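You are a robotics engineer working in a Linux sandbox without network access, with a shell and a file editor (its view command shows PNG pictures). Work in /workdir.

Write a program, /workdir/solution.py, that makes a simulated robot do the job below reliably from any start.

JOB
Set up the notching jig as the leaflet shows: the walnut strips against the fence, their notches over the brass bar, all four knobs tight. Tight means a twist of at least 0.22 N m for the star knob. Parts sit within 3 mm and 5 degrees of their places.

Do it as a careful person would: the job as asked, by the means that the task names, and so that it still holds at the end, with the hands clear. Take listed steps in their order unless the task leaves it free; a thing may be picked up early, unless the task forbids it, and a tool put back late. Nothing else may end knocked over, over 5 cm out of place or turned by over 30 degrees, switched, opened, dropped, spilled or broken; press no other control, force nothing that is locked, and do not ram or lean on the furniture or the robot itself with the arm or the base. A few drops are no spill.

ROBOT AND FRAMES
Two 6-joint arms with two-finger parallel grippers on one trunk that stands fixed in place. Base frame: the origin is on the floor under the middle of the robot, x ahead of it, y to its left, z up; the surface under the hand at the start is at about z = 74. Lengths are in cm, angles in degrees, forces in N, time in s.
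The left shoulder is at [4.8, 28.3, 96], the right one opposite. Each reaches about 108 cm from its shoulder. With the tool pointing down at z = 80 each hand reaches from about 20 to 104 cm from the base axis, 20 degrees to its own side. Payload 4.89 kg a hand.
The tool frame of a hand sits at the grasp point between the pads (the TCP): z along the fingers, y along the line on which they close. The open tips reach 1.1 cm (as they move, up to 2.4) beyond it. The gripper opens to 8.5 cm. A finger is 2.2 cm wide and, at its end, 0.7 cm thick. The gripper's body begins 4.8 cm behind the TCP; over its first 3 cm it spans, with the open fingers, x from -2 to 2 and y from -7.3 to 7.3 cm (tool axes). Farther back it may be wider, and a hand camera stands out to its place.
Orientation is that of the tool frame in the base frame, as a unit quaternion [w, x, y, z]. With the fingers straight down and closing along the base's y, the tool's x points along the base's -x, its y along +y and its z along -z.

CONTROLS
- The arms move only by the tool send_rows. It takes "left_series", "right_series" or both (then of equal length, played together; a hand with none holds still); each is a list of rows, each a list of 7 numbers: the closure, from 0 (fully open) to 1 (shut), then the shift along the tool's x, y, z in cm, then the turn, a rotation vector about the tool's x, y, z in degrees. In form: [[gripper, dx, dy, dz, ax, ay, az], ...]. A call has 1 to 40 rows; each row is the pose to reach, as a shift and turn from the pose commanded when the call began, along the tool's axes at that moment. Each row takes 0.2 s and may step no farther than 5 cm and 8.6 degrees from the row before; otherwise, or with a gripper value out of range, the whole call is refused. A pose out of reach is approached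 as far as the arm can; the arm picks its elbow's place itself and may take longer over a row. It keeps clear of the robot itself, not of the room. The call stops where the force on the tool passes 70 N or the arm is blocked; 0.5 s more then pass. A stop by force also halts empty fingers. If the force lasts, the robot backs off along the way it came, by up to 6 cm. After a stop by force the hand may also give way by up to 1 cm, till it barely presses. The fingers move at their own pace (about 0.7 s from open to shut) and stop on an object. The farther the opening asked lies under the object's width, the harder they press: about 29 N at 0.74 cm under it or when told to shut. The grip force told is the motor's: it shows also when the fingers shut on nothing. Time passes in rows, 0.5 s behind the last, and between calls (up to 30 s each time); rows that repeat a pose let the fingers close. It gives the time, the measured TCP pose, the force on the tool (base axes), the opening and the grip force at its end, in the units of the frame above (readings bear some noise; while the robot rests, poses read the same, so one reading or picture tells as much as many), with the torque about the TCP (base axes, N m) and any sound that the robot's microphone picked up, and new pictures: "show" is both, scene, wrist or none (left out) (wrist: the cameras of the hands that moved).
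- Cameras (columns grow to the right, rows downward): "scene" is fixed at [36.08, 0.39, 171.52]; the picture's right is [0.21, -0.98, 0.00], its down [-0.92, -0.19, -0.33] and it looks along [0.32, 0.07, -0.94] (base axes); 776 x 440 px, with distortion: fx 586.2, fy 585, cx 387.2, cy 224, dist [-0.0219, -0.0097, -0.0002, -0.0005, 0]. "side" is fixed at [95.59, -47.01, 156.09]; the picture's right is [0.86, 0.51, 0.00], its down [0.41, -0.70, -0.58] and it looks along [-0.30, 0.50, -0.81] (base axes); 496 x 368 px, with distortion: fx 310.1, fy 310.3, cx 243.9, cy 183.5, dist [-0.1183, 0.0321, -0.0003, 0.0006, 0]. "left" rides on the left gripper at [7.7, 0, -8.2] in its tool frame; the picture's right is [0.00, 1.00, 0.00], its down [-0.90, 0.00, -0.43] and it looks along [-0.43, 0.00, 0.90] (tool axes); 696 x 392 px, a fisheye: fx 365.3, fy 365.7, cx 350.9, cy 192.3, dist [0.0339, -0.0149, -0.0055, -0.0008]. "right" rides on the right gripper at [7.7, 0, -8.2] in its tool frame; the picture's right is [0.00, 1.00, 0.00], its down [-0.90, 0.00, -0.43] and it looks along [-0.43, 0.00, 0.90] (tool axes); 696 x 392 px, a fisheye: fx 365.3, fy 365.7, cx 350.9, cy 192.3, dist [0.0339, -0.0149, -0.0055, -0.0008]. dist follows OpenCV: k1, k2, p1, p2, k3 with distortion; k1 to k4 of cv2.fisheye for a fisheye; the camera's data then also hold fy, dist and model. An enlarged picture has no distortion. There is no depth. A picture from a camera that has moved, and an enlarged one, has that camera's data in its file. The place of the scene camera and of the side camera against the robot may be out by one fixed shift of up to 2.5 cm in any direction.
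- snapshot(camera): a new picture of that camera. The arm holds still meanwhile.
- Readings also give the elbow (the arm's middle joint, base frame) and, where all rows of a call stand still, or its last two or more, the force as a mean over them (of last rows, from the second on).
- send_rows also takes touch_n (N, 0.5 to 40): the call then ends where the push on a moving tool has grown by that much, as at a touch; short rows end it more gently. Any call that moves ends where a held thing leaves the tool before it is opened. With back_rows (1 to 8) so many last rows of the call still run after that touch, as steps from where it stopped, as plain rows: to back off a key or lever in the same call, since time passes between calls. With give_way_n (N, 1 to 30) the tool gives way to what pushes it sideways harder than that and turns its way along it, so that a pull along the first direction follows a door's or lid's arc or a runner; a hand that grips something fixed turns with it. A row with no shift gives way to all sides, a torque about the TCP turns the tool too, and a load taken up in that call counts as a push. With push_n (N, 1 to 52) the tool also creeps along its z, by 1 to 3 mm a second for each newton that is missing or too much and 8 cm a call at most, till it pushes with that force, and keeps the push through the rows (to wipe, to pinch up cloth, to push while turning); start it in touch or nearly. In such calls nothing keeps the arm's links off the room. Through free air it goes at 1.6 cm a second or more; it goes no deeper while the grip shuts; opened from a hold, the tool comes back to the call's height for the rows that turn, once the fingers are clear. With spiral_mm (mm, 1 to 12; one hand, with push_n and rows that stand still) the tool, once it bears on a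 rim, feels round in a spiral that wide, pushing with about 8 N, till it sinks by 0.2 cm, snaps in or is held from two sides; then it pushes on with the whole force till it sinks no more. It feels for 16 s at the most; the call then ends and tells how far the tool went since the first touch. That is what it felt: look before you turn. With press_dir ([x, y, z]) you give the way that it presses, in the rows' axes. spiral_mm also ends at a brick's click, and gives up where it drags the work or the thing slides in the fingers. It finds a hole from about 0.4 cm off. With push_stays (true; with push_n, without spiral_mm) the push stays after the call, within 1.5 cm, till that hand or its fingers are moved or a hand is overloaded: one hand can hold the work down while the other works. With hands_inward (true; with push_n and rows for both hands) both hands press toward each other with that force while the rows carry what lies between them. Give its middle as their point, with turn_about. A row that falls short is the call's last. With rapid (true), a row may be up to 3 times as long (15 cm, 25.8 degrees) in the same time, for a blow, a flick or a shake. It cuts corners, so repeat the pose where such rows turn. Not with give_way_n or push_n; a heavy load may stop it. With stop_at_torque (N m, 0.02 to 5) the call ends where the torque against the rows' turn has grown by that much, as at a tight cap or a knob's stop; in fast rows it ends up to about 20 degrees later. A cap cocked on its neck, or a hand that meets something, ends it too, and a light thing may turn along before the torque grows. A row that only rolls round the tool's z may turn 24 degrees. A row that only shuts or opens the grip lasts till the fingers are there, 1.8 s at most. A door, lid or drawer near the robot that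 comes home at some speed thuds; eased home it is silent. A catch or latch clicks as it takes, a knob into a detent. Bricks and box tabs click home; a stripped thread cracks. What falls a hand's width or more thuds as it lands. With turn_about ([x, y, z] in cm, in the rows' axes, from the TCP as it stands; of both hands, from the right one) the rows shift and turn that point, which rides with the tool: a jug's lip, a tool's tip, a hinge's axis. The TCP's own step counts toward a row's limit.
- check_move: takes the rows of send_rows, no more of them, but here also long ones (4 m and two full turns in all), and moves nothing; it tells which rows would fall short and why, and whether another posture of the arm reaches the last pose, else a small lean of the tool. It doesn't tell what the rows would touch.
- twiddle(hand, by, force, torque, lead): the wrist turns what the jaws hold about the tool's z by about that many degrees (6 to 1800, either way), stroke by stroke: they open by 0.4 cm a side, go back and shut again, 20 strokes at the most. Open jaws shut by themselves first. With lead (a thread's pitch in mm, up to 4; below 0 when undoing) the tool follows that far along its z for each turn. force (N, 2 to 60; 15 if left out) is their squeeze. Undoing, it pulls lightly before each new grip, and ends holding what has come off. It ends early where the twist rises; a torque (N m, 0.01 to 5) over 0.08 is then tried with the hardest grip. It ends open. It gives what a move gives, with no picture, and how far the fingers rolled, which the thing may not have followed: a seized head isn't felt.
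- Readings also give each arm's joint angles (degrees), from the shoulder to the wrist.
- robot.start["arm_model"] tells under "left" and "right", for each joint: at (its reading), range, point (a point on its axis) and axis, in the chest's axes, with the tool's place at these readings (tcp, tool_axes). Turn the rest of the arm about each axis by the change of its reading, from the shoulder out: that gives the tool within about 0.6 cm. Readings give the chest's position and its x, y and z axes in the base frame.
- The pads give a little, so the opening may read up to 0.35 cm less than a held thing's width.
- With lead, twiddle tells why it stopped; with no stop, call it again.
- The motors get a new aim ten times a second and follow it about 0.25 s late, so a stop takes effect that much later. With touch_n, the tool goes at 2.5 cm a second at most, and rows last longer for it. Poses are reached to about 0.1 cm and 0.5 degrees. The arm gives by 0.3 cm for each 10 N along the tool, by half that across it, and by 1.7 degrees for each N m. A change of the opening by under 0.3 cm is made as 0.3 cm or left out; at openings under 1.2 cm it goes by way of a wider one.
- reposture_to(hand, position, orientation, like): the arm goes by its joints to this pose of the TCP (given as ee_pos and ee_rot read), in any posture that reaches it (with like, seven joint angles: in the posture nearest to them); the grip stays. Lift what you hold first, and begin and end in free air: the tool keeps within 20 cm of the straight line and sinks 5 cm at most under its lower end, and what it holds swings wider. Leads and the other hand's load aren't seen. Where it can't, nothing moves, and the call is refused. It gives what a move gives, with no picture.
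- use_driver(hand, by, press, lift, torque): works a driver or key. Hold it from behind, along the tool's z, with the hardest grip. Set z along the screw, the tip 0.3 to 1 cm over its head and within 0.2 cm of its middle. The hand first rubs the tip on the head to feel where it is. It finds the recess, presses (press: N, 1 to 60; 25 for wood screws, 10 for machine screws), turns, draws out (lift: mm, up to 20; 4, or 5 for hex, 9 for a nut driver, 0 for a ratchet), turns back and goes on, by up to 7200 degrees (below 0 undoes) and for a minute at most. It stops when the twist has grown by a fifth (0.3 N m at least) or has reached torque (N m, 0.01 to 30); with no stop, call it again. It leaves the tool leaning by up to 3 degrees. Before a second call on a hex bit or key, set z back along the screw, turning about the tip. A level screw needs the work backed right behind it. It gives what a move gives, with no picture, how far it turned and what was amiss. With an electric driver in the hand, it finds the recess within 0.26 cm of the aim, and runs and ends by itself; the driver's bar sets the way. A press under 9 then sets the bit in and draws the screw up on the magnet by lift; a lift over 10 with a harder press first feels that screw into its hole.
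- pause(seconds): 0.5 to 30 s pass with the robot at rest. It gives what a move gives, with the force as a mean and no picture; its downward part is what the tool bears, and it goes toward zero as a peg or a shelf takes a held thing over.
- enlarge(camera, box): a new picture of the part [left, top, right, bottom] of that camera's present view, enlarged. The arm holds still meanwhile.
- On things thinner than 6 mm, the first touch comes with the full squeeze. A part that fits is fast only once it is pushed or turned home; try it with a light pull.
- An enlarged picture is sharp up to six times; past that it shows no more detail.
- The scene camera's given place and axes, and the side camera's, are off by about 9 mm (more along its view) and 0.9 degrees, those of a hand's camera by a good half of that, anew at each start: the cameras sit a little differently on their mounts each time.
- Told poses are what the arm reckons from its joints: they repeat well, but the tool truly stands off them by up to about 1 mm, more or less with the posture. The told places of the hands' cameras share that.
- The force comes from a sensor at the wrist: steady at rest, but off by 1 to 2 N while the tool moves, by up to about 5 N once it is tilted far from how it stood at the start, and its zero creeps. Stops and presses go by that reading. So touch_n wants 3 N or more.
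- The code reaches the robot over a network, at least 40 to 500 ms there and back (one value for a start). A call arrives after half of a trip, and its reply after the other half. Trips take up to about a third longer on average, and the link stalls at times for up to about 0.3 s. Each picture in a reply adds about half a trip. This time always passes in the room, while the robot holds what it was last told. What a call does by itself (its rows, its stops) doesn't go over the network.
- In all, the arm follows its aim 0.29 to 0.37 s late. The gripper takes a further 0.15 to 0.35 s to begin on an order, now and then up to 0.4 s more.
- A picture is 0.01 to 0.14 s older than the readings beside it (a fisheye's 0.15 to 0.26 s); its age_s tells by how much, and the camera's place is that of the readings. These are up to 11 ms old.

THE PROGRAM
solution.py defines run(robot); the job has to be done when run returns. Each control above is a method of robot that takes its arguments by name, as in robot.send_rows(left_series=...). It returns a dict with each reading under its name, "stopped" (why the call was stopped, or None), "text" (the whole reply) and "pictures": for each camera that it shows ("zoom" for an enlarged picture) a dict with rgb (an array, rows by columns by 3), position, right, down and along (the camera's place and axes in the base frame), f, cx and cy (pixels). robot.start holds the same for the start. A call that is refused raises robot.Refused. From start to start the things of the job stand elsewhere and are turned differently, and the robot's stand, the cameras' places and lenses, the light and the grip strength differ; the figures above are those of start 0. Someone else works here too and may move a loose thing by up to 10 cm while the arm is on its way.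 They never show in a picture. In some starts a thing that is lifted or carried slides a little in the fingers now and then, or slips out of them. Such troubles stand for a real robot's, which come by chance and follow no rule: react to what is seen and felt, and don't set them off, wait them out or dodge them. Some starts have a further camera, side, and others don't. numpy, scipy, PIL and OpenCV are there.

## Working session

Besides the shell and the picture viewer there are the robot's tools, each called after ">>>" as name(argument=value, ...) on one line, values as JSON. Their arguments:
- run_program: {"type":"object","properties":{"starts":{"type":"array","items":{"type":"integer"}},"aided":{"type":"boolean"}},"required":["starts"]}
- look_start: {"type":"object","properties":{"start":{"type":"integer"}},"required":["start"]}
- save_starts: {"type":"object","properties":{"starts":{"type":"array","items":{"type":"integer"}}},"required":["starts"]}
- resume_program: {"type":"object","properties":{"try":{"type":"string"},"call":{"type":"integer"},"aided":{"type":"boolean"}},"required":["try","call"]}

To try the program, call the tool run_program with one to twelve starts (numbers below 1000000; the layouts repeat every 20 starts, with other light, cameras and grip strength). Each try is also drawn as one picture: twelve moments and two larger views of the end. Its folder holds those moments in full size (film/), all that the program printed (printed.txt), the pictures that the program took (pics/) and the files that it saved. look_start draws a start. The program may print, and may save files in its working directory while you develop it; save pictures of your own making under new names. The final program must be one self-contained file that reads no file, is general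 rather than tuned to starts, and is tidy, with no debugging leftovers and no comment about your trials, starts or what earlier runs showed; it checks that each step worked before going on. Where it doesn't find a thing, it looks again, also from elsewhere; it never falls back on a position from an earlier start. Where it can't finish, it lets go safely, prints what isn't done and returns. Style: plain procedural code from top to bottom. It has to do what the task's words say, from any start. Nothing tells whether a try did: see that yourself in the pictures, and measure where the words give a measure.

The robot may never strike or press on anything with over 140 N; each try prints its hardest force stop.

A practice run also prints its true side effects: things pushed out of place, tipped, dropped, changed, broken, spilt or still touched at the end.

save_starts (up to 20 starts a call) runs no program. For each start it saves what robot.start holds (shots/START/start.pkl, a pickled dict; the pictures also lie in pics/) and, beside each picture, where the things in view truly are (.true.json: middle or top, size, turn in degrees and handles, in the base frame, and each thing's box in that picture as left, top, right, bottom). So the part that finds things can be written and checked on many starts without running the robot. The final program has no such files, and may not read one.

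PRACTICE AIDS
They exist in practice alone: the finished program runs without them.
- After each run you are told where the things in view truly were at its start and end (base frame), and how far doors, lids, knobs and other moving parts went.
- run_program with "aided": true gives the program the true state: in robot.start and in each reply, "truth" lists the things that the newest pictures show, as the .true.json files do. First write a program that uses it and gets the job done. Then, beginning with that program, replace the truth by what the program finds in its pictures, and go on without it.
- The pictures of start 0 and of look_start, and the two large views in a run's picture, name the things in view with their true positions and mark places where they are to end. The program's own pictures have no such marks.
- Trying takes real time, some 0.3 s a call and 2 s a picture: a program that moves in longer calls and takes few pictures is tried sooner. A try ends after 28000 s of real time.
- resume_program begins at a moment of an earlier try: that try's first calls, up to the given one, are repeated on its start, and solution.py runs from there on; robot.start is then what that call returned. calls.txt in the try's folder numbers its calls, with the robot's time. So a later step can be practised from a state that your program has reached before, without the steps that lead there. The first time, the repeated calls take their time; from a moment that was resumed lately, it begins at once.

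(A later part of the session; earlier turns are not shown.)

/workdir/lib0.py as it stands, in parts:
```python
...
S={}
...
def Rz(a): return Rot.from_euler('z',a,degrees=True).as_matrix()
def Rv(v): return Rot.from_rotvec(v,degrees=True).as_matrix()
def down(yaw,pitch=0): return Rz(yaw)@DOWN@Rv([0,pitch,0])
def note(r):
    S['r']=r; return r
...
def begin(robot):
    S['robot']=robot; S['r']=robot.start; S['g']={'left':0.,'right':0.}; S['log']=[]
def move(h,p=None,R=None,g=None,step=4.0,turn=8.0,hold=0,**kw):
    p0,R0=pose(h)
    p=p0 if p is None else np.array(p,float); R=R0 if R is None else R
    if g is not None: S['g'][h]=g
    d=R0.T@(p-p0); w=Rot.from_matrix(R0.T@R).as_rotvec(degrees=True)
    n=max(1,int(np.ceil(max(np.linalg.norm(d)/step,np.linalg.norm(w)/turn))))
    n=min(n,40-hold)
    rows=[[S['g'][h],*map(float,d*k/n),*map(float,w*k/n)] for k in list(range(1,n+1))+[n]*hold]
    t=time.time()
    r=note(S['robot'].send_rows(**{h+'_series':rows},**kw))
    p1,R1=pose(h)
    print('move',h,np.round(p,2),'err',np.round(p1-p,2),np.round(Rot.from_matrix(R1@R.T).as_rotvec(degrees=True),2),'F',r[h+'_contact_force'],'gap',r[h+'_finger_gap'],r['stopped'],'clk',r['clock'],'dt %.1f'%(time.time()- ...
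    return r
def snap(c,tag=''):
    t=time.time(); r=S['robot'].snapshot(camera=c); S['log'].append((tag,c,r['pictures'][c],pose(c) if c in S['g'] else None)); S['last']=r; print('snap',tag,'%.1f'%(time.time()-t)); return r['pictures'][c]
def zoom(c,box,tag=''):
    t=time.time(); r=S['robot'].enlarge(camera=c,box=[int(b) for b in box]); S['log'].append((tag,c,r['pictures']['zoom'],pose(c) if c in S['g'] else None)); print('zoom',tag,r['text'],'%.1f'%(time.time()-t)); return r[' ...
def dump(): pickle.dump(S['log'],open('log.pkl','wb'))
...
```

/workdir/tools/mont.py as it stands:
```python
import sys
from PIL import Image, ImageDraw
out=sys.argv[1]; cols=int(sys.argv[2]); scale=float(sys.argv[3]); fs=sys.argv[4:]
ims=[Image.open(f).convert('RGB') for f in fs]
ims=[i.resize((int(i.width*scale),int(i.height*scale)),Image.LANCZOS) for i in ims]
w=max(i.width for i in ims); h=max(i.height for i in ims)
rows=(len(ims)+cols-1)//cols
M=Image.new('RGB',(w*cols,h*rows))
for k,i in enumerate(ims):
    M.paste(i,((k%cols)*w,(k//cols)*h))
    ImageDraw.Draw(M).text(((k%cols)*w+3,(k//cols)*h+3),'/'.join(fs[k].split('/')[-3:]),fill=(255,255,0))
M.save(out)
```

```bash
cd /workdir; P=runs/003_start0/pics; python3 tools/mont.py /tmp/m.png 2 1 $P/002_right.png $P/003_zoom.png $P/005_right.png $P/006_zoom.png $P/009_right.png $P/010_zoom.png
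python3 - <<'EOF'
s=open('lib0.py').read()
a=s.index("    d=R0.T@(p-p0)"); b=s.index("    t=time.time()\n    r=note")
s=s[:a]+'''    y0,y1=yaw_of(R0),yaw_of(R)
    T0,T1=Rz(-y0)@R0,Rz(-y1)@R
    tv=Rot.from_matrix(T0.T@T1).as_rotvec(degrees=True)
    d=R0.T@(p-p0)
    n=max(1,int(np.ceil(max(np.linalg.norm(d)/step,(abs(y1-y0)+np.linalg.norm(tv))/turn))))
    rows=[]
    for k in list(range(1,n+1))+[n]*hold:
        Rk=Rz(y0+(y1-y0)*k/n)@T0@Rv(tv*k/n)
        rows.append([S['g'][h],*map(float,d*k/n),*map(float,Rot.from_matrix(R0.T@Rk).as_rotvec(degrees=True))])
'''+s[b:]
s=s.replace("def note(r)","def yaw_of(R): return np.degrees(np.arctan2(-R[0,1],R[1,1]))\ndef note(r)")
open('lib0.py','w').write(s)
EOF
cat lib0.py > solution.py; cat >> solution.py <<'EOF'
def run(robot):
    begin(robot)
    move('right',[55,-35,105],down(0))
    move('left',[69.5,22,95],down(90))
    move('left',[69.5,22,83],down(90,-40)); snap('left'); zoom('left',[150,50,550,275]); zoom('left',[270,100,430,190])
    move('left',[69.5,22,95],down(0))
    move('left',[70,3,92],down(0)); snap('left'); zoom('left',[150,80,550,305]);
    move('left',[70,3,86],down(0,-35)); snap('left'); zoom('left',[150,50,550,275]);
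    move('left',[55,3,92],down(0)); snap('left'); zoom('left',[150,80,550,305]);
    move('left',[60,25,100],down(0))
    dump()
EOF
```

```text
(no output)
```

View /tmp/m.png

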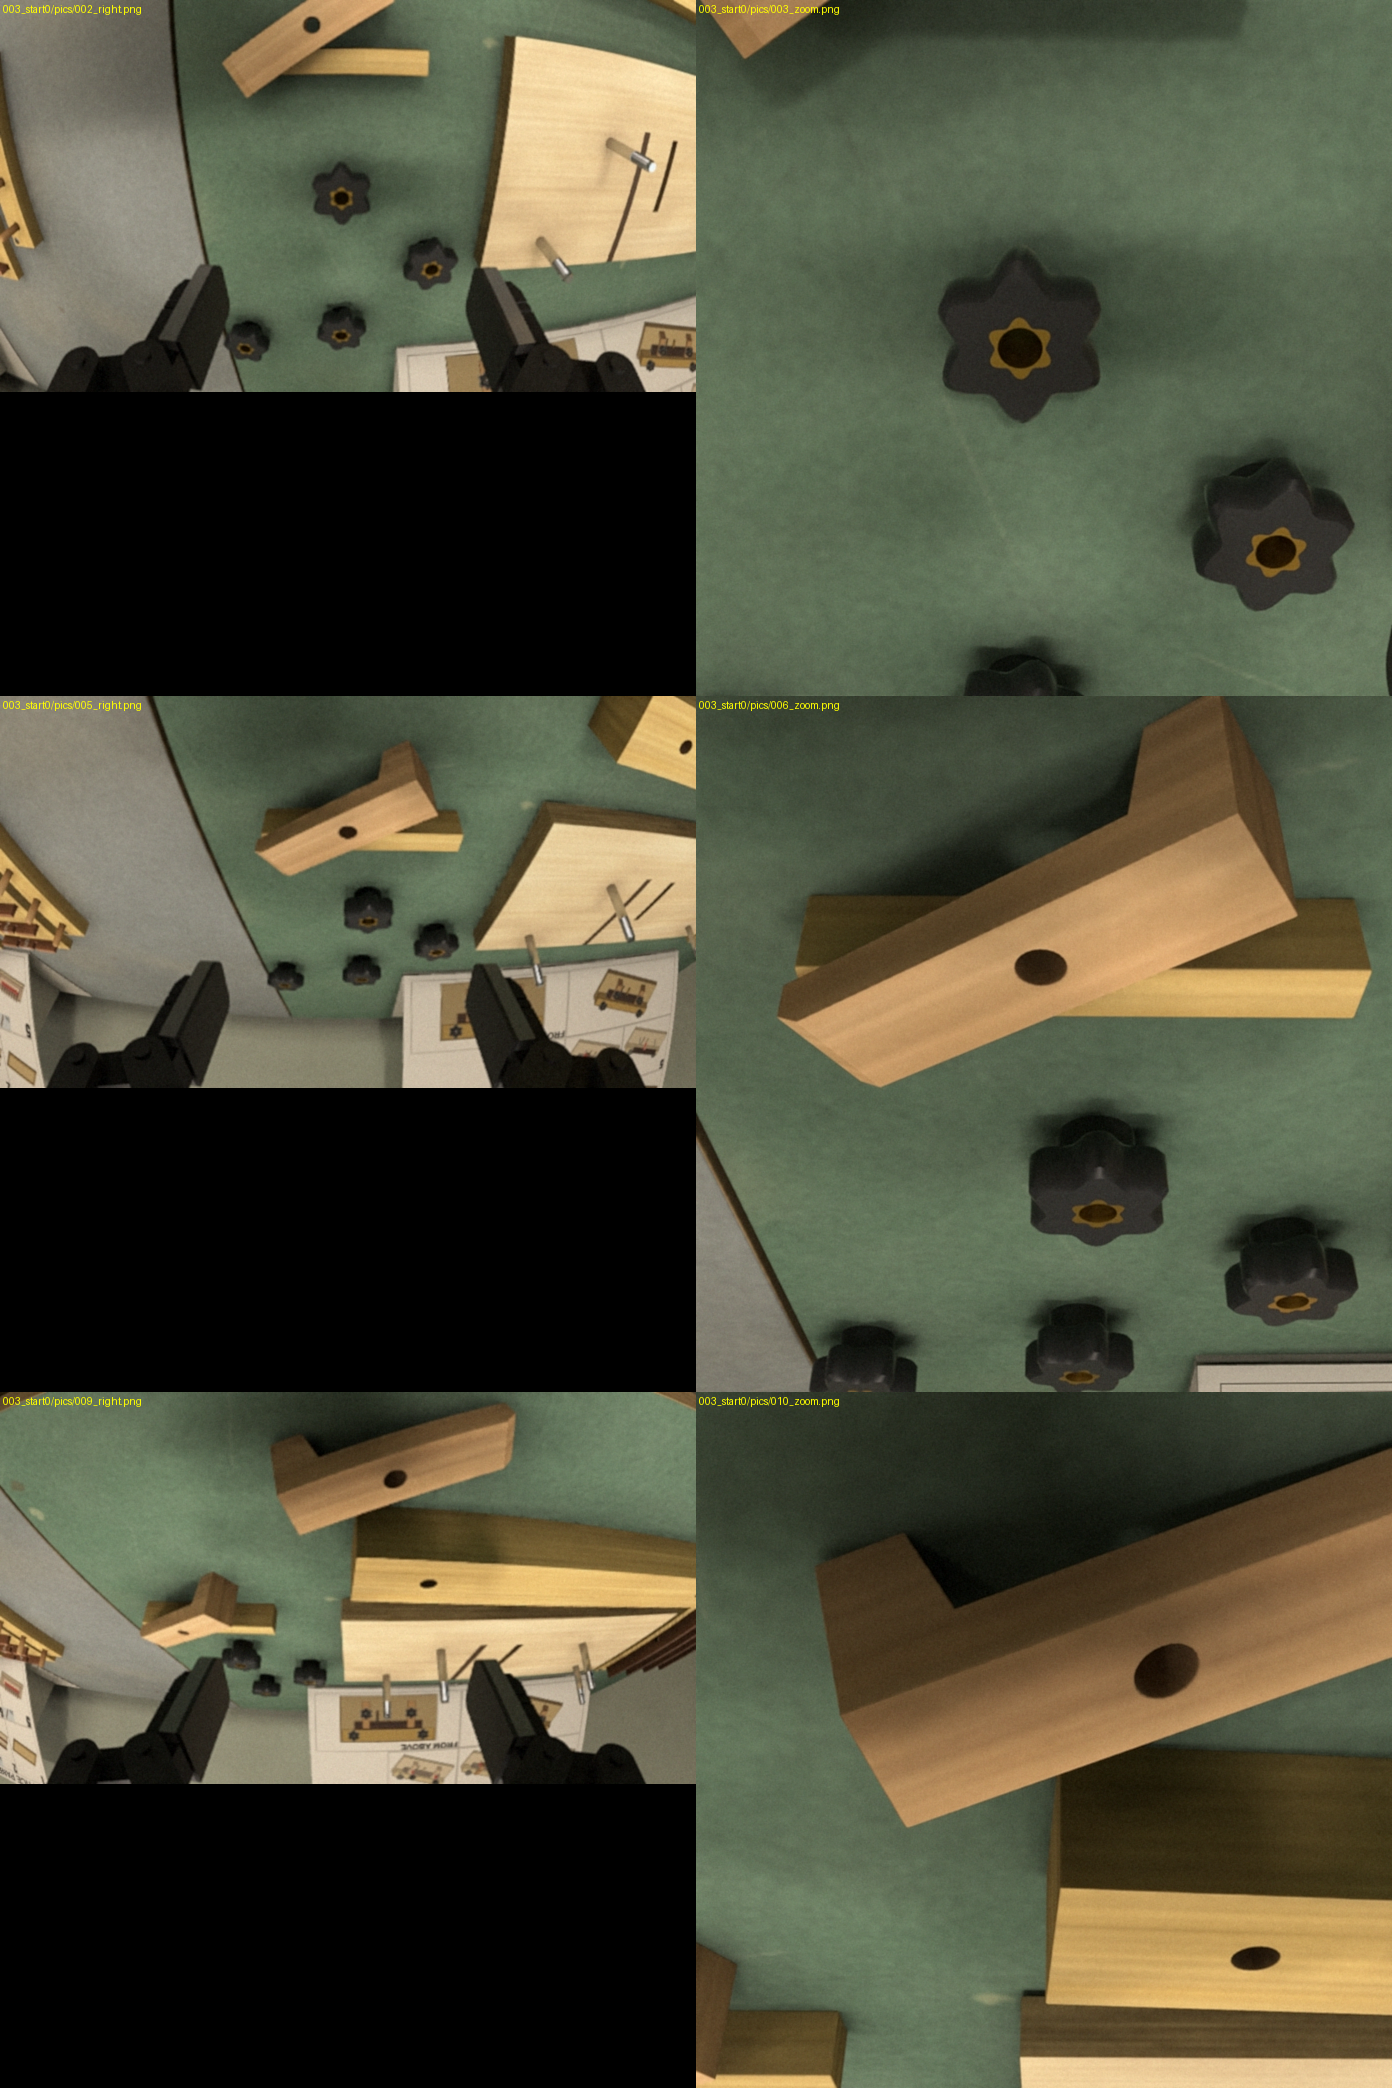

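>>> run_program(starts=[0])

```text
start 0: the program ran to its end; ended at 19 s after 17 calls; force stops 0; side effects: none; picture: runs/004_start0/film.png
truly, at the start (base frame, cm): notching board middle [69.5, 2.9, 77.3], turned -90.0 degrees; pine fence middle [54.9, 3.2, 75.6], turned -93.0 degrees; brass index bar middle [48.7, 25.8, 74.8], turned 139.0 degrees; walnut strip middle [69.5, 34.2, 75.7], turned 0.0 degrees; walnut strip middle [69.5, 30.6, 75.7], turned 0.0 degrees; walnut strip middle [69.5, 27.0, 75.7], turned 0.0 degrees; walnut strip middle [69.5, 23.4, 75.7], turned 0.0 degrees; hold-down arm middle [61.8, -24.4, 75.6], turned -147.0 degrees; hold-down arm middle [47.9, -10.2, 74.8], turned 14.0 degrees; star knob middle [83.5, -22.6, 75.2], turned -47.0 degrees; star knob middle [71.6, -22.5, 75.2], turned -89.0 degrees; star knob middle [77.0, -16.4, 75.2], turned 82.0 degrees; star knob middle [85.7, -30.7, 75.2], turned 58.0 degrees
truly, at the end (base frame, cm): notching board middle [69.5, 2.9, 77.3], turned -90.0 degrees; pine fence middle [54.9, 3.2, 75.6], turned -93.0 degrees; brass index bar middle [48.7, 25.8, 74.8], turned 139.0 degrees; walnut strip middle [69.5, 34.2, 75.7], turned 0.0 degrees; walnut strip middle [69.5, 30.6, 75.7], turned 0.0 degrees; walnut strip middle [69.5, 27.0, 75.7], turned 0.0 degrees; walnut strip middle [69.5, 23.4, 75.7], turned 0.0 degrees; hold-down arm middle [61.8, -24.4, 75.6], turned -147.0 degrees; hold-down arm middle [47.9, -10.2, 74.8], turned 14.0 degrees; star knob middle [83.5, -22.6, 75.2], turned -47.0 degrees; star knob middle [71.6, -22.5, 75.2], turned -89.0 degrees; star knob middle [77.0, -16.4, 75.2], turned 82.0 degrees; star knob middle [85.7, -30.7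, 75.2], turned 58.0 degrees; corner peg middle [61.7, -53.0, 76.2], turned -90.0 degrees; corner peg middle [66.2, -53.0, 76.2], turned -90.0 degrees; corner peg middle [70.7, -53.0, 76.2], turned -90.0 degrees
move right [ 55. -35. 105.] err [-0.01  0.02  0.02] [ 0.23 -0.23  0.  ] F [0.1, 0.0, 0.3] gap 8.51 None clk 1.5 dt 0.7
move left [69.5 22.  95. ] err [0.   0.01 0.03] [ 0.32 -0.16  0.32] F [-0.2, 0.0, 0.4] gap 8.51 None clk 4.5 dt 1.4
move left [69.5 22.  83. ] err [-0.05 -0.08  0.  ] [-0.31  0.22 -0.61] F [-0.7, 0.0, -0.2] gap 8.51 None clk 6.4 dt 0.8
snap  1.3
zoom  1.49 times; it has an f, cx and cy of its own 1.0
zoom  4.21 times; it has an f, cx and cy of its own 0.6
move left [69.5 22.  95. ] err [-0.02  0.01 -0.03] [0.23 0.   0.46] F [-0.1, -0.1, -0.2] gap 8.51 None clk 10.9 dt 1.8
move left [70.  3. 92.] err [-0.02  0.02 -0.01] [ 0.   -0.11  0.11] F [0.4, 0.3, 0.6] gap 8.51 None clk 12.5 dt 0.7
snap  0.7
zoom  1.53 times; it has an f, cx and cy of its own 0.6
move left [70.  3. 86.] err [0.   0.   0.08] [-0.33 -0.02 -0.47] F [-0.6, -0.7, 1.1] gap 8.51 None clk 14.5 dt 0.8
snap  0.6
zoom  1.49 times; it has an f, cx and cy of its own 0.6
move left [55.  3. 92.] err [-0.05 -0.1  -0.02] [ 0.11 -0.23  0.23] F [-0.1, 0.1, -0.1] gap 8.51 None clk 16.6 dt 0.8
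snap  0.5
zoom  1.53 times; it has an f, cx and cy of its own 0.6
move left [ 60.  25. 100.] err [0.07 0.03 0.03] [0.11 0.34 0.23] F [-0.7, -0.3, 0.1] gap 8.51 None clk 18.9 dt 0.9
```

```bash
cd /workdir; D=$(ls -d runs/* | tail -1); P=$D/pics; python3 tools/mont.py /tmp/m.png 2 1 $P/*_zoom.png $P/004_left.png; ls $P | grep png | tr '\n' ' '
```

```text
000_left.png 000_right.png 000_scene.png 000_side.png 005_left.png 006_zoom.png 007_zoom.png 011_left.png 012_zoom.png 014_left.png 015_zoom.png 017_left.png 018_zoom.png Traceback (most recent call last):
  File "/workdir/tools/mont.py", line 4, in <module>
    ims=[Image.open(f).convert('RGB') for f in fs]
         ~~~~~~~~~~^^^
    fp = builtins.open(filename, "rb")
FileNotFoundError: [Errno 2] No such file or directory: 'runs/004_start0/pics/004_left.png'
```

View /tmp/m.png

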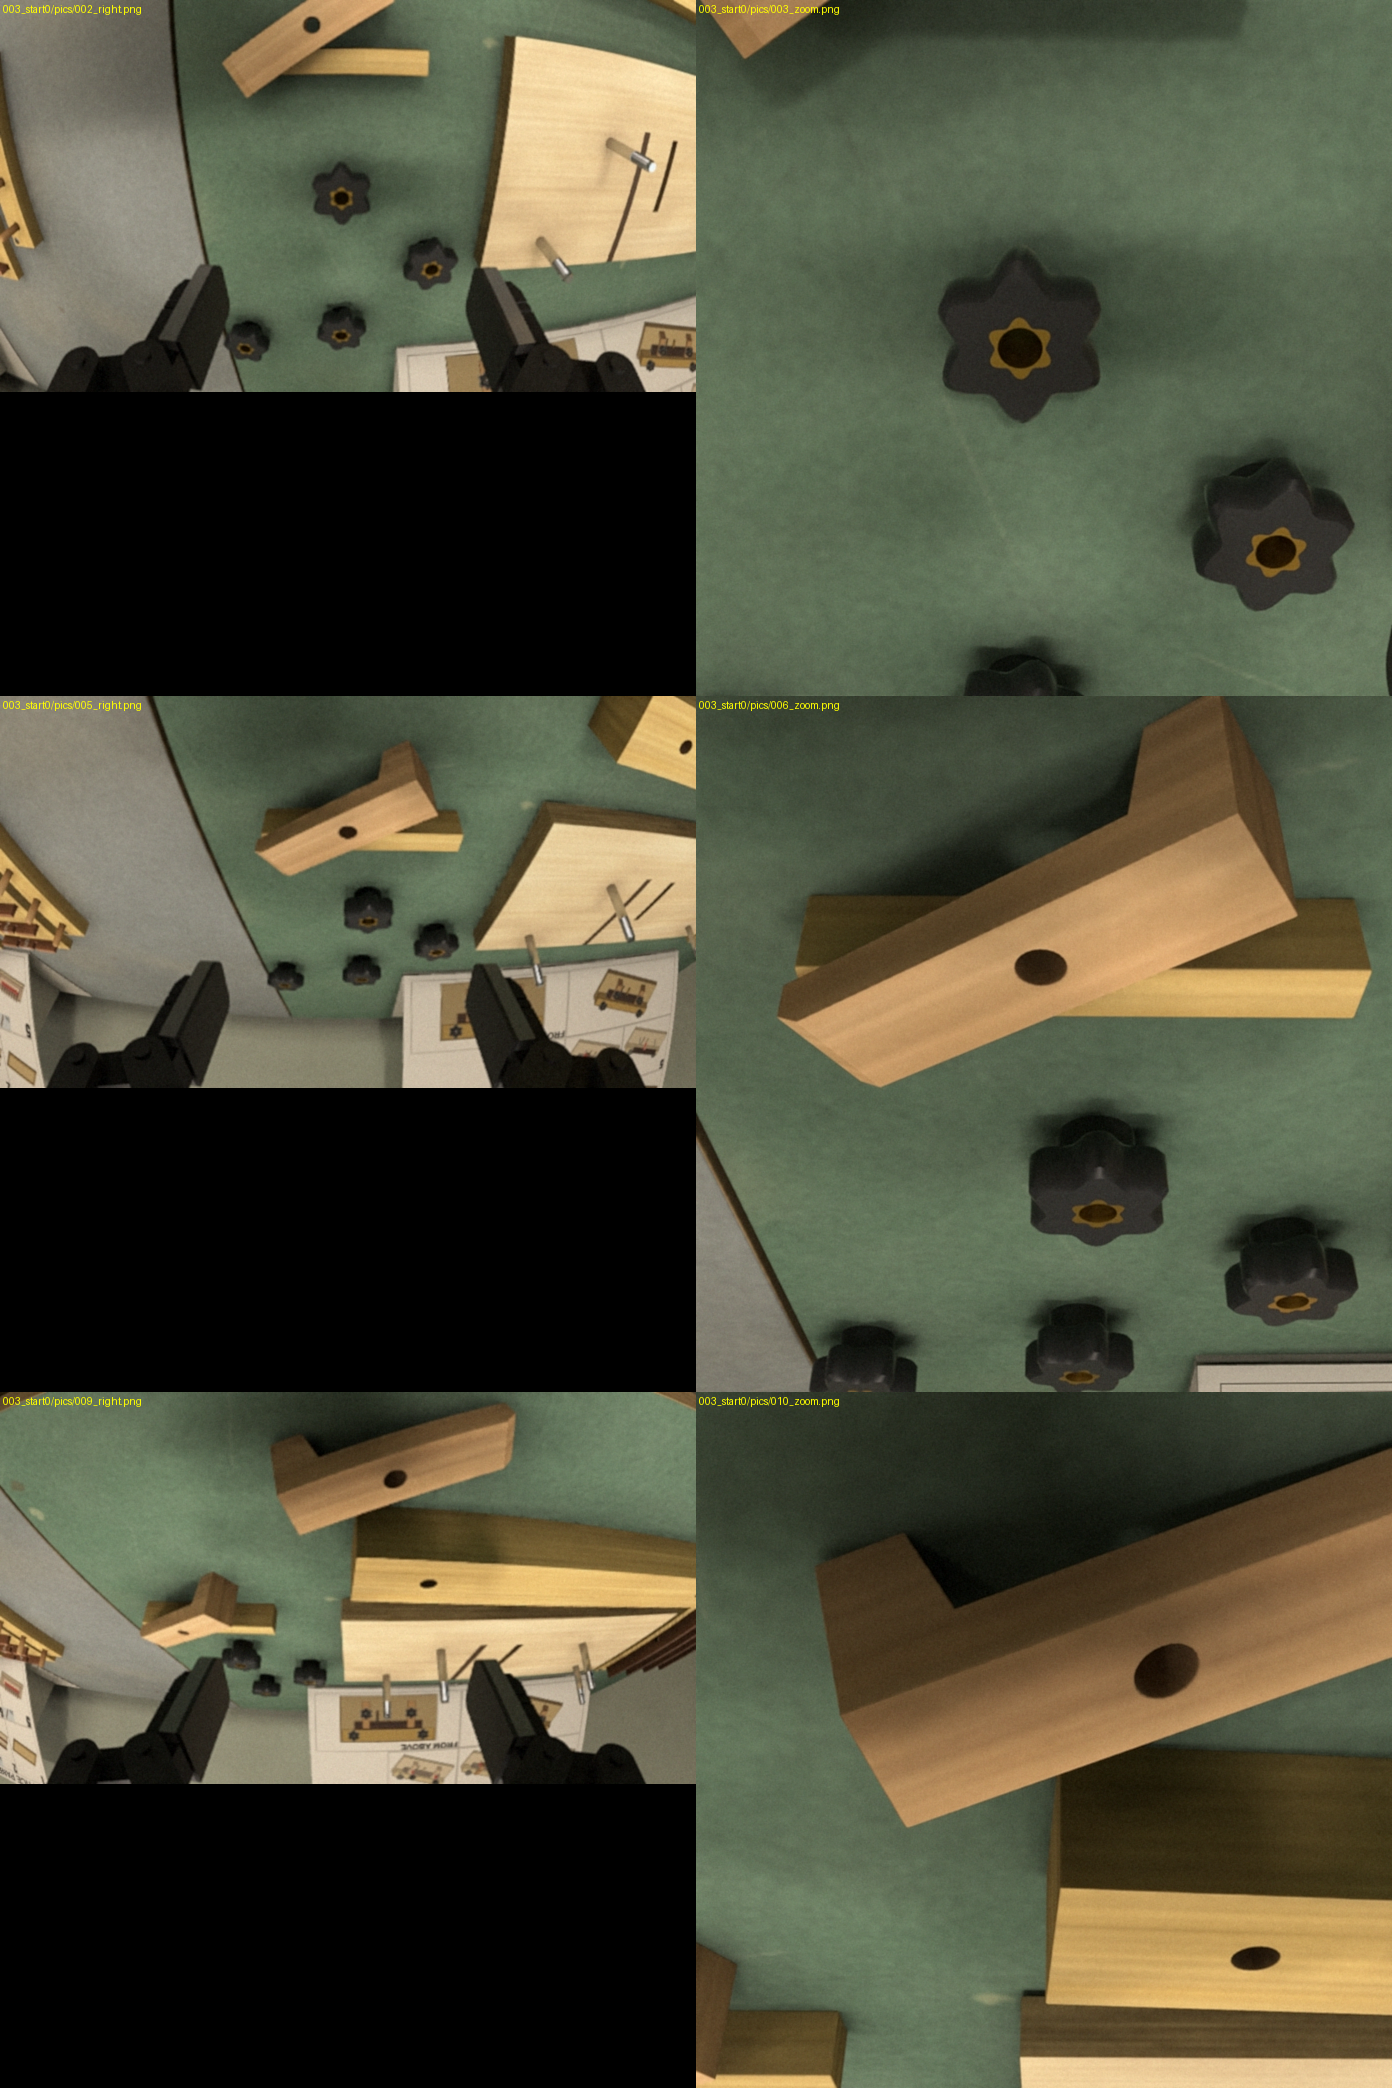

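```bash
cd /workdir; P=runs/004_start0/pics; rm /tmp/m.png; python3 tools/mont.py /tmp/m.png 2 1 $P/006_zoom.png $P/007_zoom.png $P/012_zoom.png $P/015_zoom.png
```

```text
(no output)
```

View /tmp/m.png

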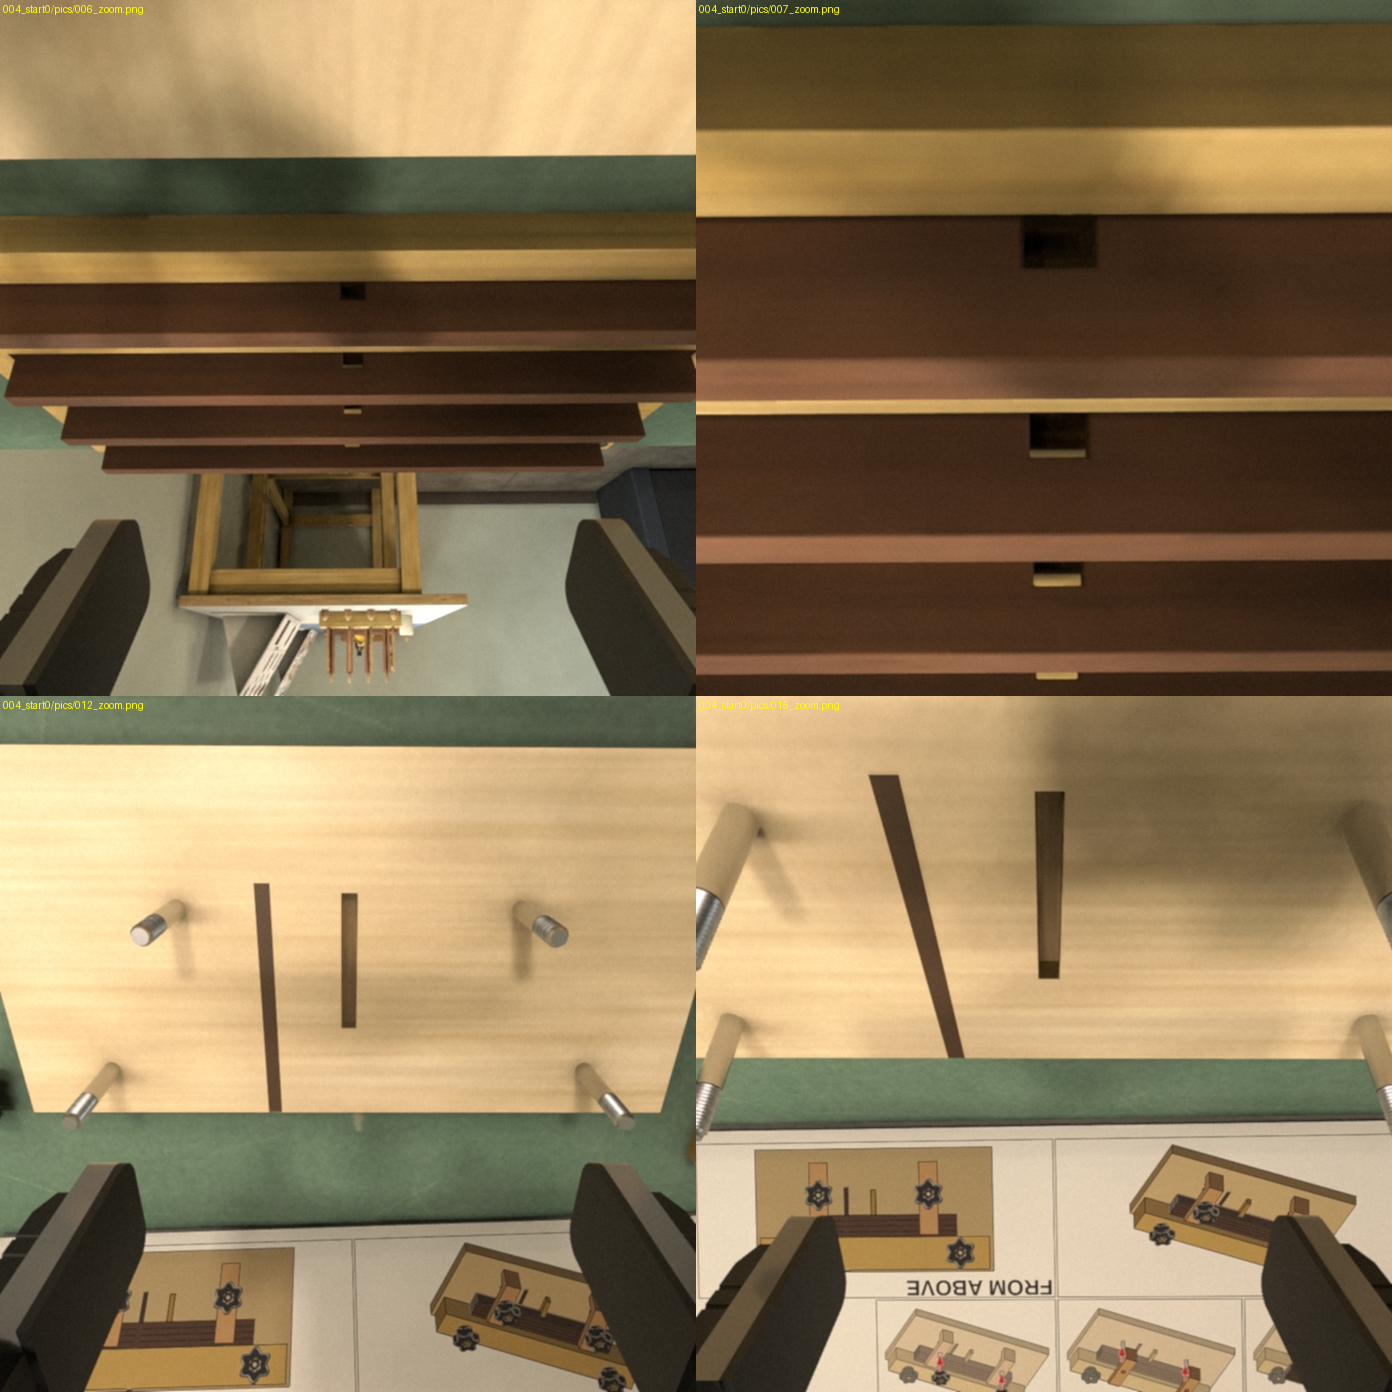

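```bash
cd /workdir; cat runs/004_start0/pics/012_zoom.json; echo; cat runs/004_start0/pics/011_left.json; echo; cat runs/004_start0/pics/007_zoom.json; echo; cat runs/004_start0/calls.txt | cut -c1-200 | head
cat >> lib0.py <<'EOF'
CAM_T=np.array([7.7,0,-8.2]); CAM_A=np.array([-0.43,0,0.903])
def view_pose(T,d,yaw,pitch=0):
    R=down(yaw,pitch)
    return np.array(T,float)-R@(CAM_T+d*CAM_A),R
def look(h,T,d,yaw,pitch=0,box=None,tag=''):
    p,R=view_pose(T,d,yaw,pitch)
    move(h,p,R,hold=1)
    snap(h,tag)
    if box: zoom(h,[351-box,max(0,192-box),351+box,min(392,192+box)],tag)
EOF
cat lib0.py > solution.py; cat >> solution.py <<'EOF'
def run(robot):
    begin(robot)
    B=np.array([69.5,2.85,75.6])
    move('right',[50,-45,105],down(0)); move('left',[50,45,105],down(0))
    snap('scene','scene'); zoom('scene',[300,150,520,300],'board')
    for h,home in (('left',[50,45,105]),('right',[50,-45,105])):
        for yaw,pitch,d in ((0,20,32),(0,0,26),(70,15,30),(100,-5,24),(0,-20,25),(-70,15,30),(-100,-5,24),(0,10,20)):
            look(h,B,d,yaw,pitch,box=190,tag='board')
        if h=='left':
            for yaw,pitch,d in ((0,20,28),(60,-10,26),(-60,-10,26)):
                look(h,[54.9,3.2,77],d,yaw,pitch,box=190,tag='fence')
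            for yaw,pitch,d in ((0,20,20),(60,-10,19),(-60,-10,19)):
                look(h,[50,25.8,75],d,yaw,pitch,box=130,tag='bar')
            for yaw,pitch,d in ((0,20,30),(70,-10,26),(-70,-10,26)):
                look(h,[69.5,29,76],d,yaw,pitch,box=190,tag='rack')
        else:
            for yaw,pitch,d in ((0,20,20),(60,-10,20),(-60,-10,20),(-30,-30,20)):
                look(h,[61.8,-24.4,76],d,yaw,pitch,box=110,tag='arm')
            for yaw,pitch,d in ((0,20,20),(60,-10,20),(-60,-10,20),(0,-35,20)):
                look(h,[71.6,-22.5,76],d,yaw,pitch,box=62,tag='knob')
        move(h,home,down(0))
    dump()
EOF
```

```text
{"position": [62.3, 3.04, 100.12], "right": [-0.0009, 1.0, -0.0024], "down": [0.9026, 0.0019, 0.4305], "along": [0.4305, -0.0018, -0.9026], "f": 557.4, "cx": 349.7, "cy": 347.5, "age_s": 0.198}
{"position": [62.3, 2.99, 100.12], "right": [-0.0009, 1.0, -0.0015], "down": [0.9027, 0.0014, 0.4303], "along": [0.4303, -0.0009, -0.9027], "f": 365.3, "cx": 350.9, "cy": 192.3, "fy": 365.7, "dist": [0.0339, -0.0149, -0.0055, -0.0008], "model": "fisheye", "age_s": 0.201}
{"position": [69.39, 10.83, 84.3], "right": [-0.9999, 0.0098, 0.0036], "down": [0.0075, 0.421, 0.9071], "along": [0.0073, 0.907, -0.4211], "f": 1536.3, "cx": 352.0, "cy": 553.5, "age_s": 0.219}
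1 1.5 s send_rows
2 4.5 s send_rows
3 6.4 s send_rows
4 6.5 s snapshot
5 6.6 s enlarge
6 6.8 s enlarge
7 10.9 s send_rows
8 12.5 s send_rows
9 12.6 s snapshot
10 12.7 s enlarge
```

>>> run_program(starts=[0], aided=true)

```text
start 0: the program ran to its end; ended at 123 s after 105 calls; force stops 0; side effects: none; picture: runs/005_start0/film.png
truly, at the start (base frame, cm): notching board middle [69.5, 2.9, 77.3], turned -90.0 degrees; pine fence middle [54.9, 3.2, 75.6], turned -93.0 degrees; brass index bar middle [48.7, 25.8, 74.8], turned 139.0 degrees; walnut strip middle [69.5, 34.2, 75.7], turned 0.0 degrees; walnut strip middle [69.5, 30.6, 75.7], turned 0.0 degrees; walnut strip middle [69.5, 27.0, 75.7], turned 0.0 degrees; walnut strip middle [69.5, 23.4, 75.7], turned 0.0 degrees; hold-down arm middle [61.8, -24.4, 75.6], turned -147.0 degrees; hold-down arm middle [47.9, -10.2, 74.8], turned 14.0 degrees; star knob middle [83.5, -22.6, 75.2], turned -47.0 degrees; star knob middle [71.6, -22.5, 75.2], turned -89.0 degrees; star knob middle [77.0, -16.4, 75.2], turned 82.0 degrees; star knob middle [85.7, -30.7, 75.2], turned 58.0 degrees
truly, at the end (base frame, cm): notching board middle [69.5, 2.9, 77.3], turned -90.0 degrees; pine fence middle [54.9, 3.2, 75.6], turned -93.0 degrees; brass index bar middle [48.7, 25.8, 74.8], turned 139.0 degrees; walnut strip middle [69.5, 34.2, 75.7], turned 0.0 degrees; walnut strip middle [69.5, 30.6, 75.7], turned 0.0 degrees; walnut strip middle [69.5, 27.0, 75.7], turned 0.0 degrees; walnut strip middle [69.5, 23.4, 75.7], turned 0.0 degrees; hold-down arm middle [61.8, -24.4, 75.6], turned -147.0 degrees; hold-down arm middle [47.9, -10.2, 74.8], turned 14.0 degrees; star knob middle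 [83.5, -22.6, 75.2], turned -47.0 degrees; star knob middle [71.6, -22.5, 75.2], turned -89.0 degrees; star knob middle [77.0, -16.4, 75.2], turned 82.0 degrees; star knob middle [85.7, -30.7, 75.2], turned 58.0 degrees; corner peg middle [61.7, -53.0, 76.2], turned -90.0 degrees; corner peg middle [66.2, -53.0, 76.2], turned -90.0 degrees; numbered cross strip middle [56.2, -64.5, 75.6], turned -90.0 degrees
61.72  2.85 88.06] err [0.01 0.07 0.06] [-0.21 -0.15 -0.15] F [0.3, -0.9, 0.7] gap 8.51 None clk 82.0 dt 1.7
snap board 0.6
zoom board 1.52 times; it has an f, cx and cy of its own 0.6
move right [69.45  2.98 95.19] err [ 0.02 -0.05 -0.03] [0.25 0.09 0.22] F [0.0, -0.7, -0.2] gap 8.51 None clk 86.0 dt 1.6
snap board 0.7
zoom board 1.52 times; it has an f, cx and cy of its own 0.6
move right [70.16  6.58 88.79] err [ 0.01 -0.01 -0.02] [-0.2   0.07 -0.07] F [-0.2, 0.0, 0.2] gap 8.51 None clk 88.5 dt 1.0
snap board 0.6
zoom board 1.52 times; it has an f, cx and cy of its own 0.6
move right [70.33  2.85 85.47] err [-0.04 -0.02 -0.01] [ 0.11 -0.02 -0.01] F [0.3, 0.0, -0.3] gap 8.51 None clk 92.6 dt 1.6
snap board 0.7
zoom board 1.52 times; it has an f, cx and cy of its own 0.6
move right [ 64.33 -24.4   85.57] err [-0.03  0.02 -0.04] [-0.15 -0.08 -0.21] F [0.0, 0.8, -0.1] gap 8.51 None clk 95.1 dt 1.0
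snap arm 0.6
zoom arm 2.99 times; it has an f, cx and cy of its own 0.6
move right [ 60.5  -26.65  85.55] err [0.04 0.   0.07] [ 0.28 -0.18  0.13] F [0.6, 0.0, 0.4] gap 8.51 None clk 98.7 dt 1.4
snap arm 0.8
zoom arm 2.99 times; it has an f, cx and cy of its own 0.6
move right [ 60.5  -22.15  85.55] err [ 0.02 -0.02 -0.04] [-0.01  0.06 -0.14] F [0.0, -0.4, 0.2] gap 8.51 None clk 103.0 dt 1.7
snap arm 0.6
zoom arm 2.99 times; it has an f, cx and cy of its own 0.6
move right [ 56.86 -21.55  84.09] err [-0.1   0.04 -0.02] [-0.04  0.39  0.08] F [0.3, -0.2, 1.1] gap 8.51 None clk 105.5 dt 1.1
snap arm 0.7
zoom arm 2.99 times; it has an f, cx and cy of its own 0.5
move right [ 74.13 -22.5   85.57] err [0.05 0.   0.13] [-0.23 -0.19  0.04] F [-0.3, 0.4, -0.3] gap 8.51 None clk 108.7 dt 1.3
snap knob 0.6
zoom knob 5.52 times; it has an f, cx and cy of its own 0.6
move right [ 70.3  -24.75  85.55] err [-0.   -0.01 -0.07] [ 0.12 -0.14  0.13] F [0.6, -0.8, -0.1] gap 8.51 None clk 112.2 dt 1.4
snap knob 0.7
zoom knob 5.52 times; it has an f, cx and cy of its own 0.6
move right [ 70.3  -20.25  85.55] err [0.02 0.02 0.03] [ 0.1  -0.   -0.23] F [0.1, -0.3, 0.7] gap 8.51 None clk 116.5 dt 1.7
snap knob 0.6
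zoom knob 5.52 times; it has an f, cx and cy of its own 0.6
move right [ 65.21 -22.5   83.56] err [-0.05 -0.05  0.04] [ 0.07 -0.17  0.14] F [0.3, -0.7, 1.3] gap 8.51 None clk 119.9 dt 1.3
snap knob 0.7
zoom knob 5.52 times; it has an f, cx and cy of its own 0.6
move right [ 50. -45. 105.] err [0.01 0.13 0.12] [-0.23  0.11  0.11] F [-0.2, 0.1, 0.2] gap 8.51 None clk 122.6 dt 1.1
```

```bash
cd /workdir; cat > vis.py <<'EOF'
import numpy as np, cv2
from scipy.spatial.transform import Rotation as Rot
from scipy.optimize import least_squares
def Rz(a): return Rot.from_euler('z',a,degrees=True).as_matrix()
def Rv(v): return Rot.from_rotvec(v,degrees=True).as_matrix()
FIX={k:np.zeros(6) for k in ('left','right','scene','side')}
def mkview(cam,pic):
    v=dict(pic); v['cam']=cam
    v['p0']=np.array(pic['position'],float)
    U,_,Vt=np.linalg.svd(np.array([pic['right'],pic['down'],pic['along']],float)); v['R0']=U@Vt
    v['img']=cv2.GaussianBlur(pic['rgb'].astype(np.float32),(0,0),0.8)
    return v
def eye(v,fix=None):
    c=FIX[v['cam']] if fix is None else fix
    return v['p0']+c[:3]@v['R0'],Rv(c[3:])@v['R0']
def project(v,P,fix=None):
    p,R=eye(v,fix); q=(np.asarray(P,float)-p)@R.T
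    z=np.maximum(q[...,2],1e-3); x,y=q[...,0]/z,q[...,1]/z
    k=v.get('dist')
    if k is not None:
        r2=x*x+y*y
        if v['model']=='fisheye':
            r=np.sqrt(r2)+1e-12; t=np.arctan(r); t2=t*t
            s=t*(1+t2*(k[0]+t2*(k[1]+t2*(k[2]+t2*k[3]))))/r; x,y=x*s,y*s
        else:
            m=np.minimum(r2,1.5); s=1+m*(k[0]+m*(k[1]+m*k[4]))
            x,y=x*s+2*k[2]*x*y+k[3]*(r2+2*x*x),y*s+k[2]*(r2+2*y*y)+2*k[3]*x*y
    return np.stack([v['f']*x+v['cx'],v.get('fy',v['f'])*y+v['cy']],-1)
def ortho(v,z,x0,x1,y0,y1,res):
    X,Y=np.meshgrid(np.arange(x1,x0,-res),np.arange(y1,y0,-res),indexing='ij')
    uv=project(v,np.stack([X,Y,np.full_like(X,z)],-1)).astype(np.float32)
    return cv2.remap(v['rgb'],uv[...,0],uv[...,1],cv2.INTER_LINEAR)
def measure(v,P,T,reach):
    u=project(v,P); t=project(v,P+0.02*T)-u; t/=np.linalg.norm(t,axis=1,keepdims=True)+1e-9
    n=np.stack([-t[:,1],t[:,0]],1)
    s=np.arange(-reach-2,reach+2.01,0.5)
    g=(u[:,None,None]+s[None,:,None,None]*n[:,None,None]+np.array([-2,-1,0,1,2.])[None,None,:,None]*t[:,None,None]).astype(np.float32)
    N=len(u)
    prof=cv2.remap(v['img'],g[...,0].reshape(N,-1),g[...,1].reshape(N,-1),cv2.INTER_LINEAR).reshape(N,len(s),5,3).mean(2)
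    d=np.linalg.norm(prof[:,4:]-prof[:,:-4],axis=2); s=s[2:-2]
    peak=np.zeros_like(d); peak[:,1:-1]=d[:,1:-1]*((d[:,1:-1]>=d[:,2:])&(d[:,1:-1]>d[:,:-2]))
    k=np.clip(np.argmax(np.sqrt(peak)*np.exp(-0.5*(s/reach)**2),1),1,len(s)-2); i=np.arange(N)
    a,b,c=d[i,k-1],d[i,k],d[i,k+1]
    off=s[k]+0.5*np.clip(0.5*(a-c)/np.minimum(a-2*b+c,-1e-6),-1,1)
    H,W=v['img'].shape[:2]
    ok=(peak[i,k]>7)&(u[:,0]>reach+4)&(u[:,0]<W-reach-4)&(u[:,1]>reach+4)&(u[:,1]<H-reach-4)
    return u+off[:,None]*n,n,ok
EOF
cat > tools/o1.py <<'EOF'
import sys; sys.path.insert(0,'.')
import pickle; from vis import *
L=pickle.load(open('runs/005_start0/log.pkl','rb'))
for i,(t,c,p,ps) in enumerate(L):
    if 'dist' not in p and ps is not None:
        q=L[i-1][2]; print(i,t,c,np.round(p['position']-q['position'],2),np.round(np.abs(np.array([p['right']-q['right'],p['down']-q['down']])).max(),4),round(p['f']),p['cx'],p['cy'],np.round(ps[1].T@(q['position']-ps[0]),2))
v=mkview(L[2][1],L[2][2])
im=ortho(v,75.6,59.5,79.5,-15.15,20.85,0.03)
cv2.imwrite('/tmp/o.png',im[...,::-1])
EOF
python3 tools/o1.py | head -24
```

```text
3 board left [-0.01  0.03  0.02] 0.0003 554 347.6 348.5 [ 7.62  0.05 -8.11]
5 board left [ 0.   -0.01  0.01] 0.0001 554 347.6 348.5 [ 7.65  0.09 -8.1 ]
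7 board left [0.   0.01 0.  ] 0.0003 554 347.6 348.5 [ 7.63 -0.06 -8.14]
9 board left [0. 0. 0.] 0.0002 554 347.6 348.5 [ 7.67 -0.05 -8.13]
11 board left [ 0.   -0.01  0.  ] 0.0003 554 347.6 348.5 [ 7.65  0.04 -8.09]
13 board left [-0.01  0.01  0.  ] 0.0003 554 347.6 348.5 [ 7.67  0.08 -8.13]
15 board left [ 0.01  0.02 -0.01] 0.0005 554 347.6 348.5 [ 7.72  0.05 -8.16]
17 board left [ 0.01  0.01 -0.01] 0.0003 554 347.6 348.5 [ 7.64  0.02 -8.15]
19 fence left [-0.01 -0.02  0.02] 0.0003 554 347.6 348.5 [ 7.63  0.03 -8.14]
21 fence left [-0.01 -0.01  0.  ] 0.0002 554 347.6 348.5 [ 7.66  0.   -8.1 ]
23 fence left [ 0.   -0.01 -0.01] 0.0003 554 347.6 348.5 [ 7.7   0.05 -8.13]
25 bar left [ 0.01  0.   -0.01] 0.0002 902 347.6 348.9 [ 7.63  0.05 -8.14]
27 bar left [0. 0. 0.] 0.0003 902 347.6 348.9 [ 7.64 -0.04 -8.12]
29 bar left [ 0.   -0.01  0.  ] 0.0003 902 347.6 348.9 [ 7.73  0.05 -8.11]
31 rack left [ 0.    0.01 -0.02] 0.0002 554 347.6 348.5 [ 7.66  0.03 -8.11]
33 rack left [0. 0. 0.] 0.0002 554 347.6 348.5 [ 7.67 -0.01 -8.11]
35 rack left [ 0.   -0.01  0.  ] 0.0003 554 347.6 348.5 [ 7.68  0.02 -8.13]
37 board right [-0.01 -0.03  0.  ] 0.0002 554 347.6 348.5 [ 7.7  -0.19 -8.03]
39 board right [0.   0.01 0.01] 0.0001 554 347.6 348.5 [ 7.74 -0.13 -8.04]
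41 board right [-0.01  0.    0.  ] 0.0003 554 347.6 348.5 [ 7.82  0.   -7.99]
43 board right [-0.01  0.02  0.  ] 0.0001 554 347.6 348.5 [ 7.86  0.06 -8.06]
45 board right [0. 0. 0.] 0.0003 554 347.6 348.5 [ 7.78 -0.16 -8.07]
47 board right [ 0.   -0.01  0.  ] 0.0002 554 347.6 348.5 [ 7.54 -0.09 -8.08]
49 board right [ 0.    0.01 -0.01] 0.0001 554 347.6 348.5 [ 7.51 -0.04 -8.03]
```

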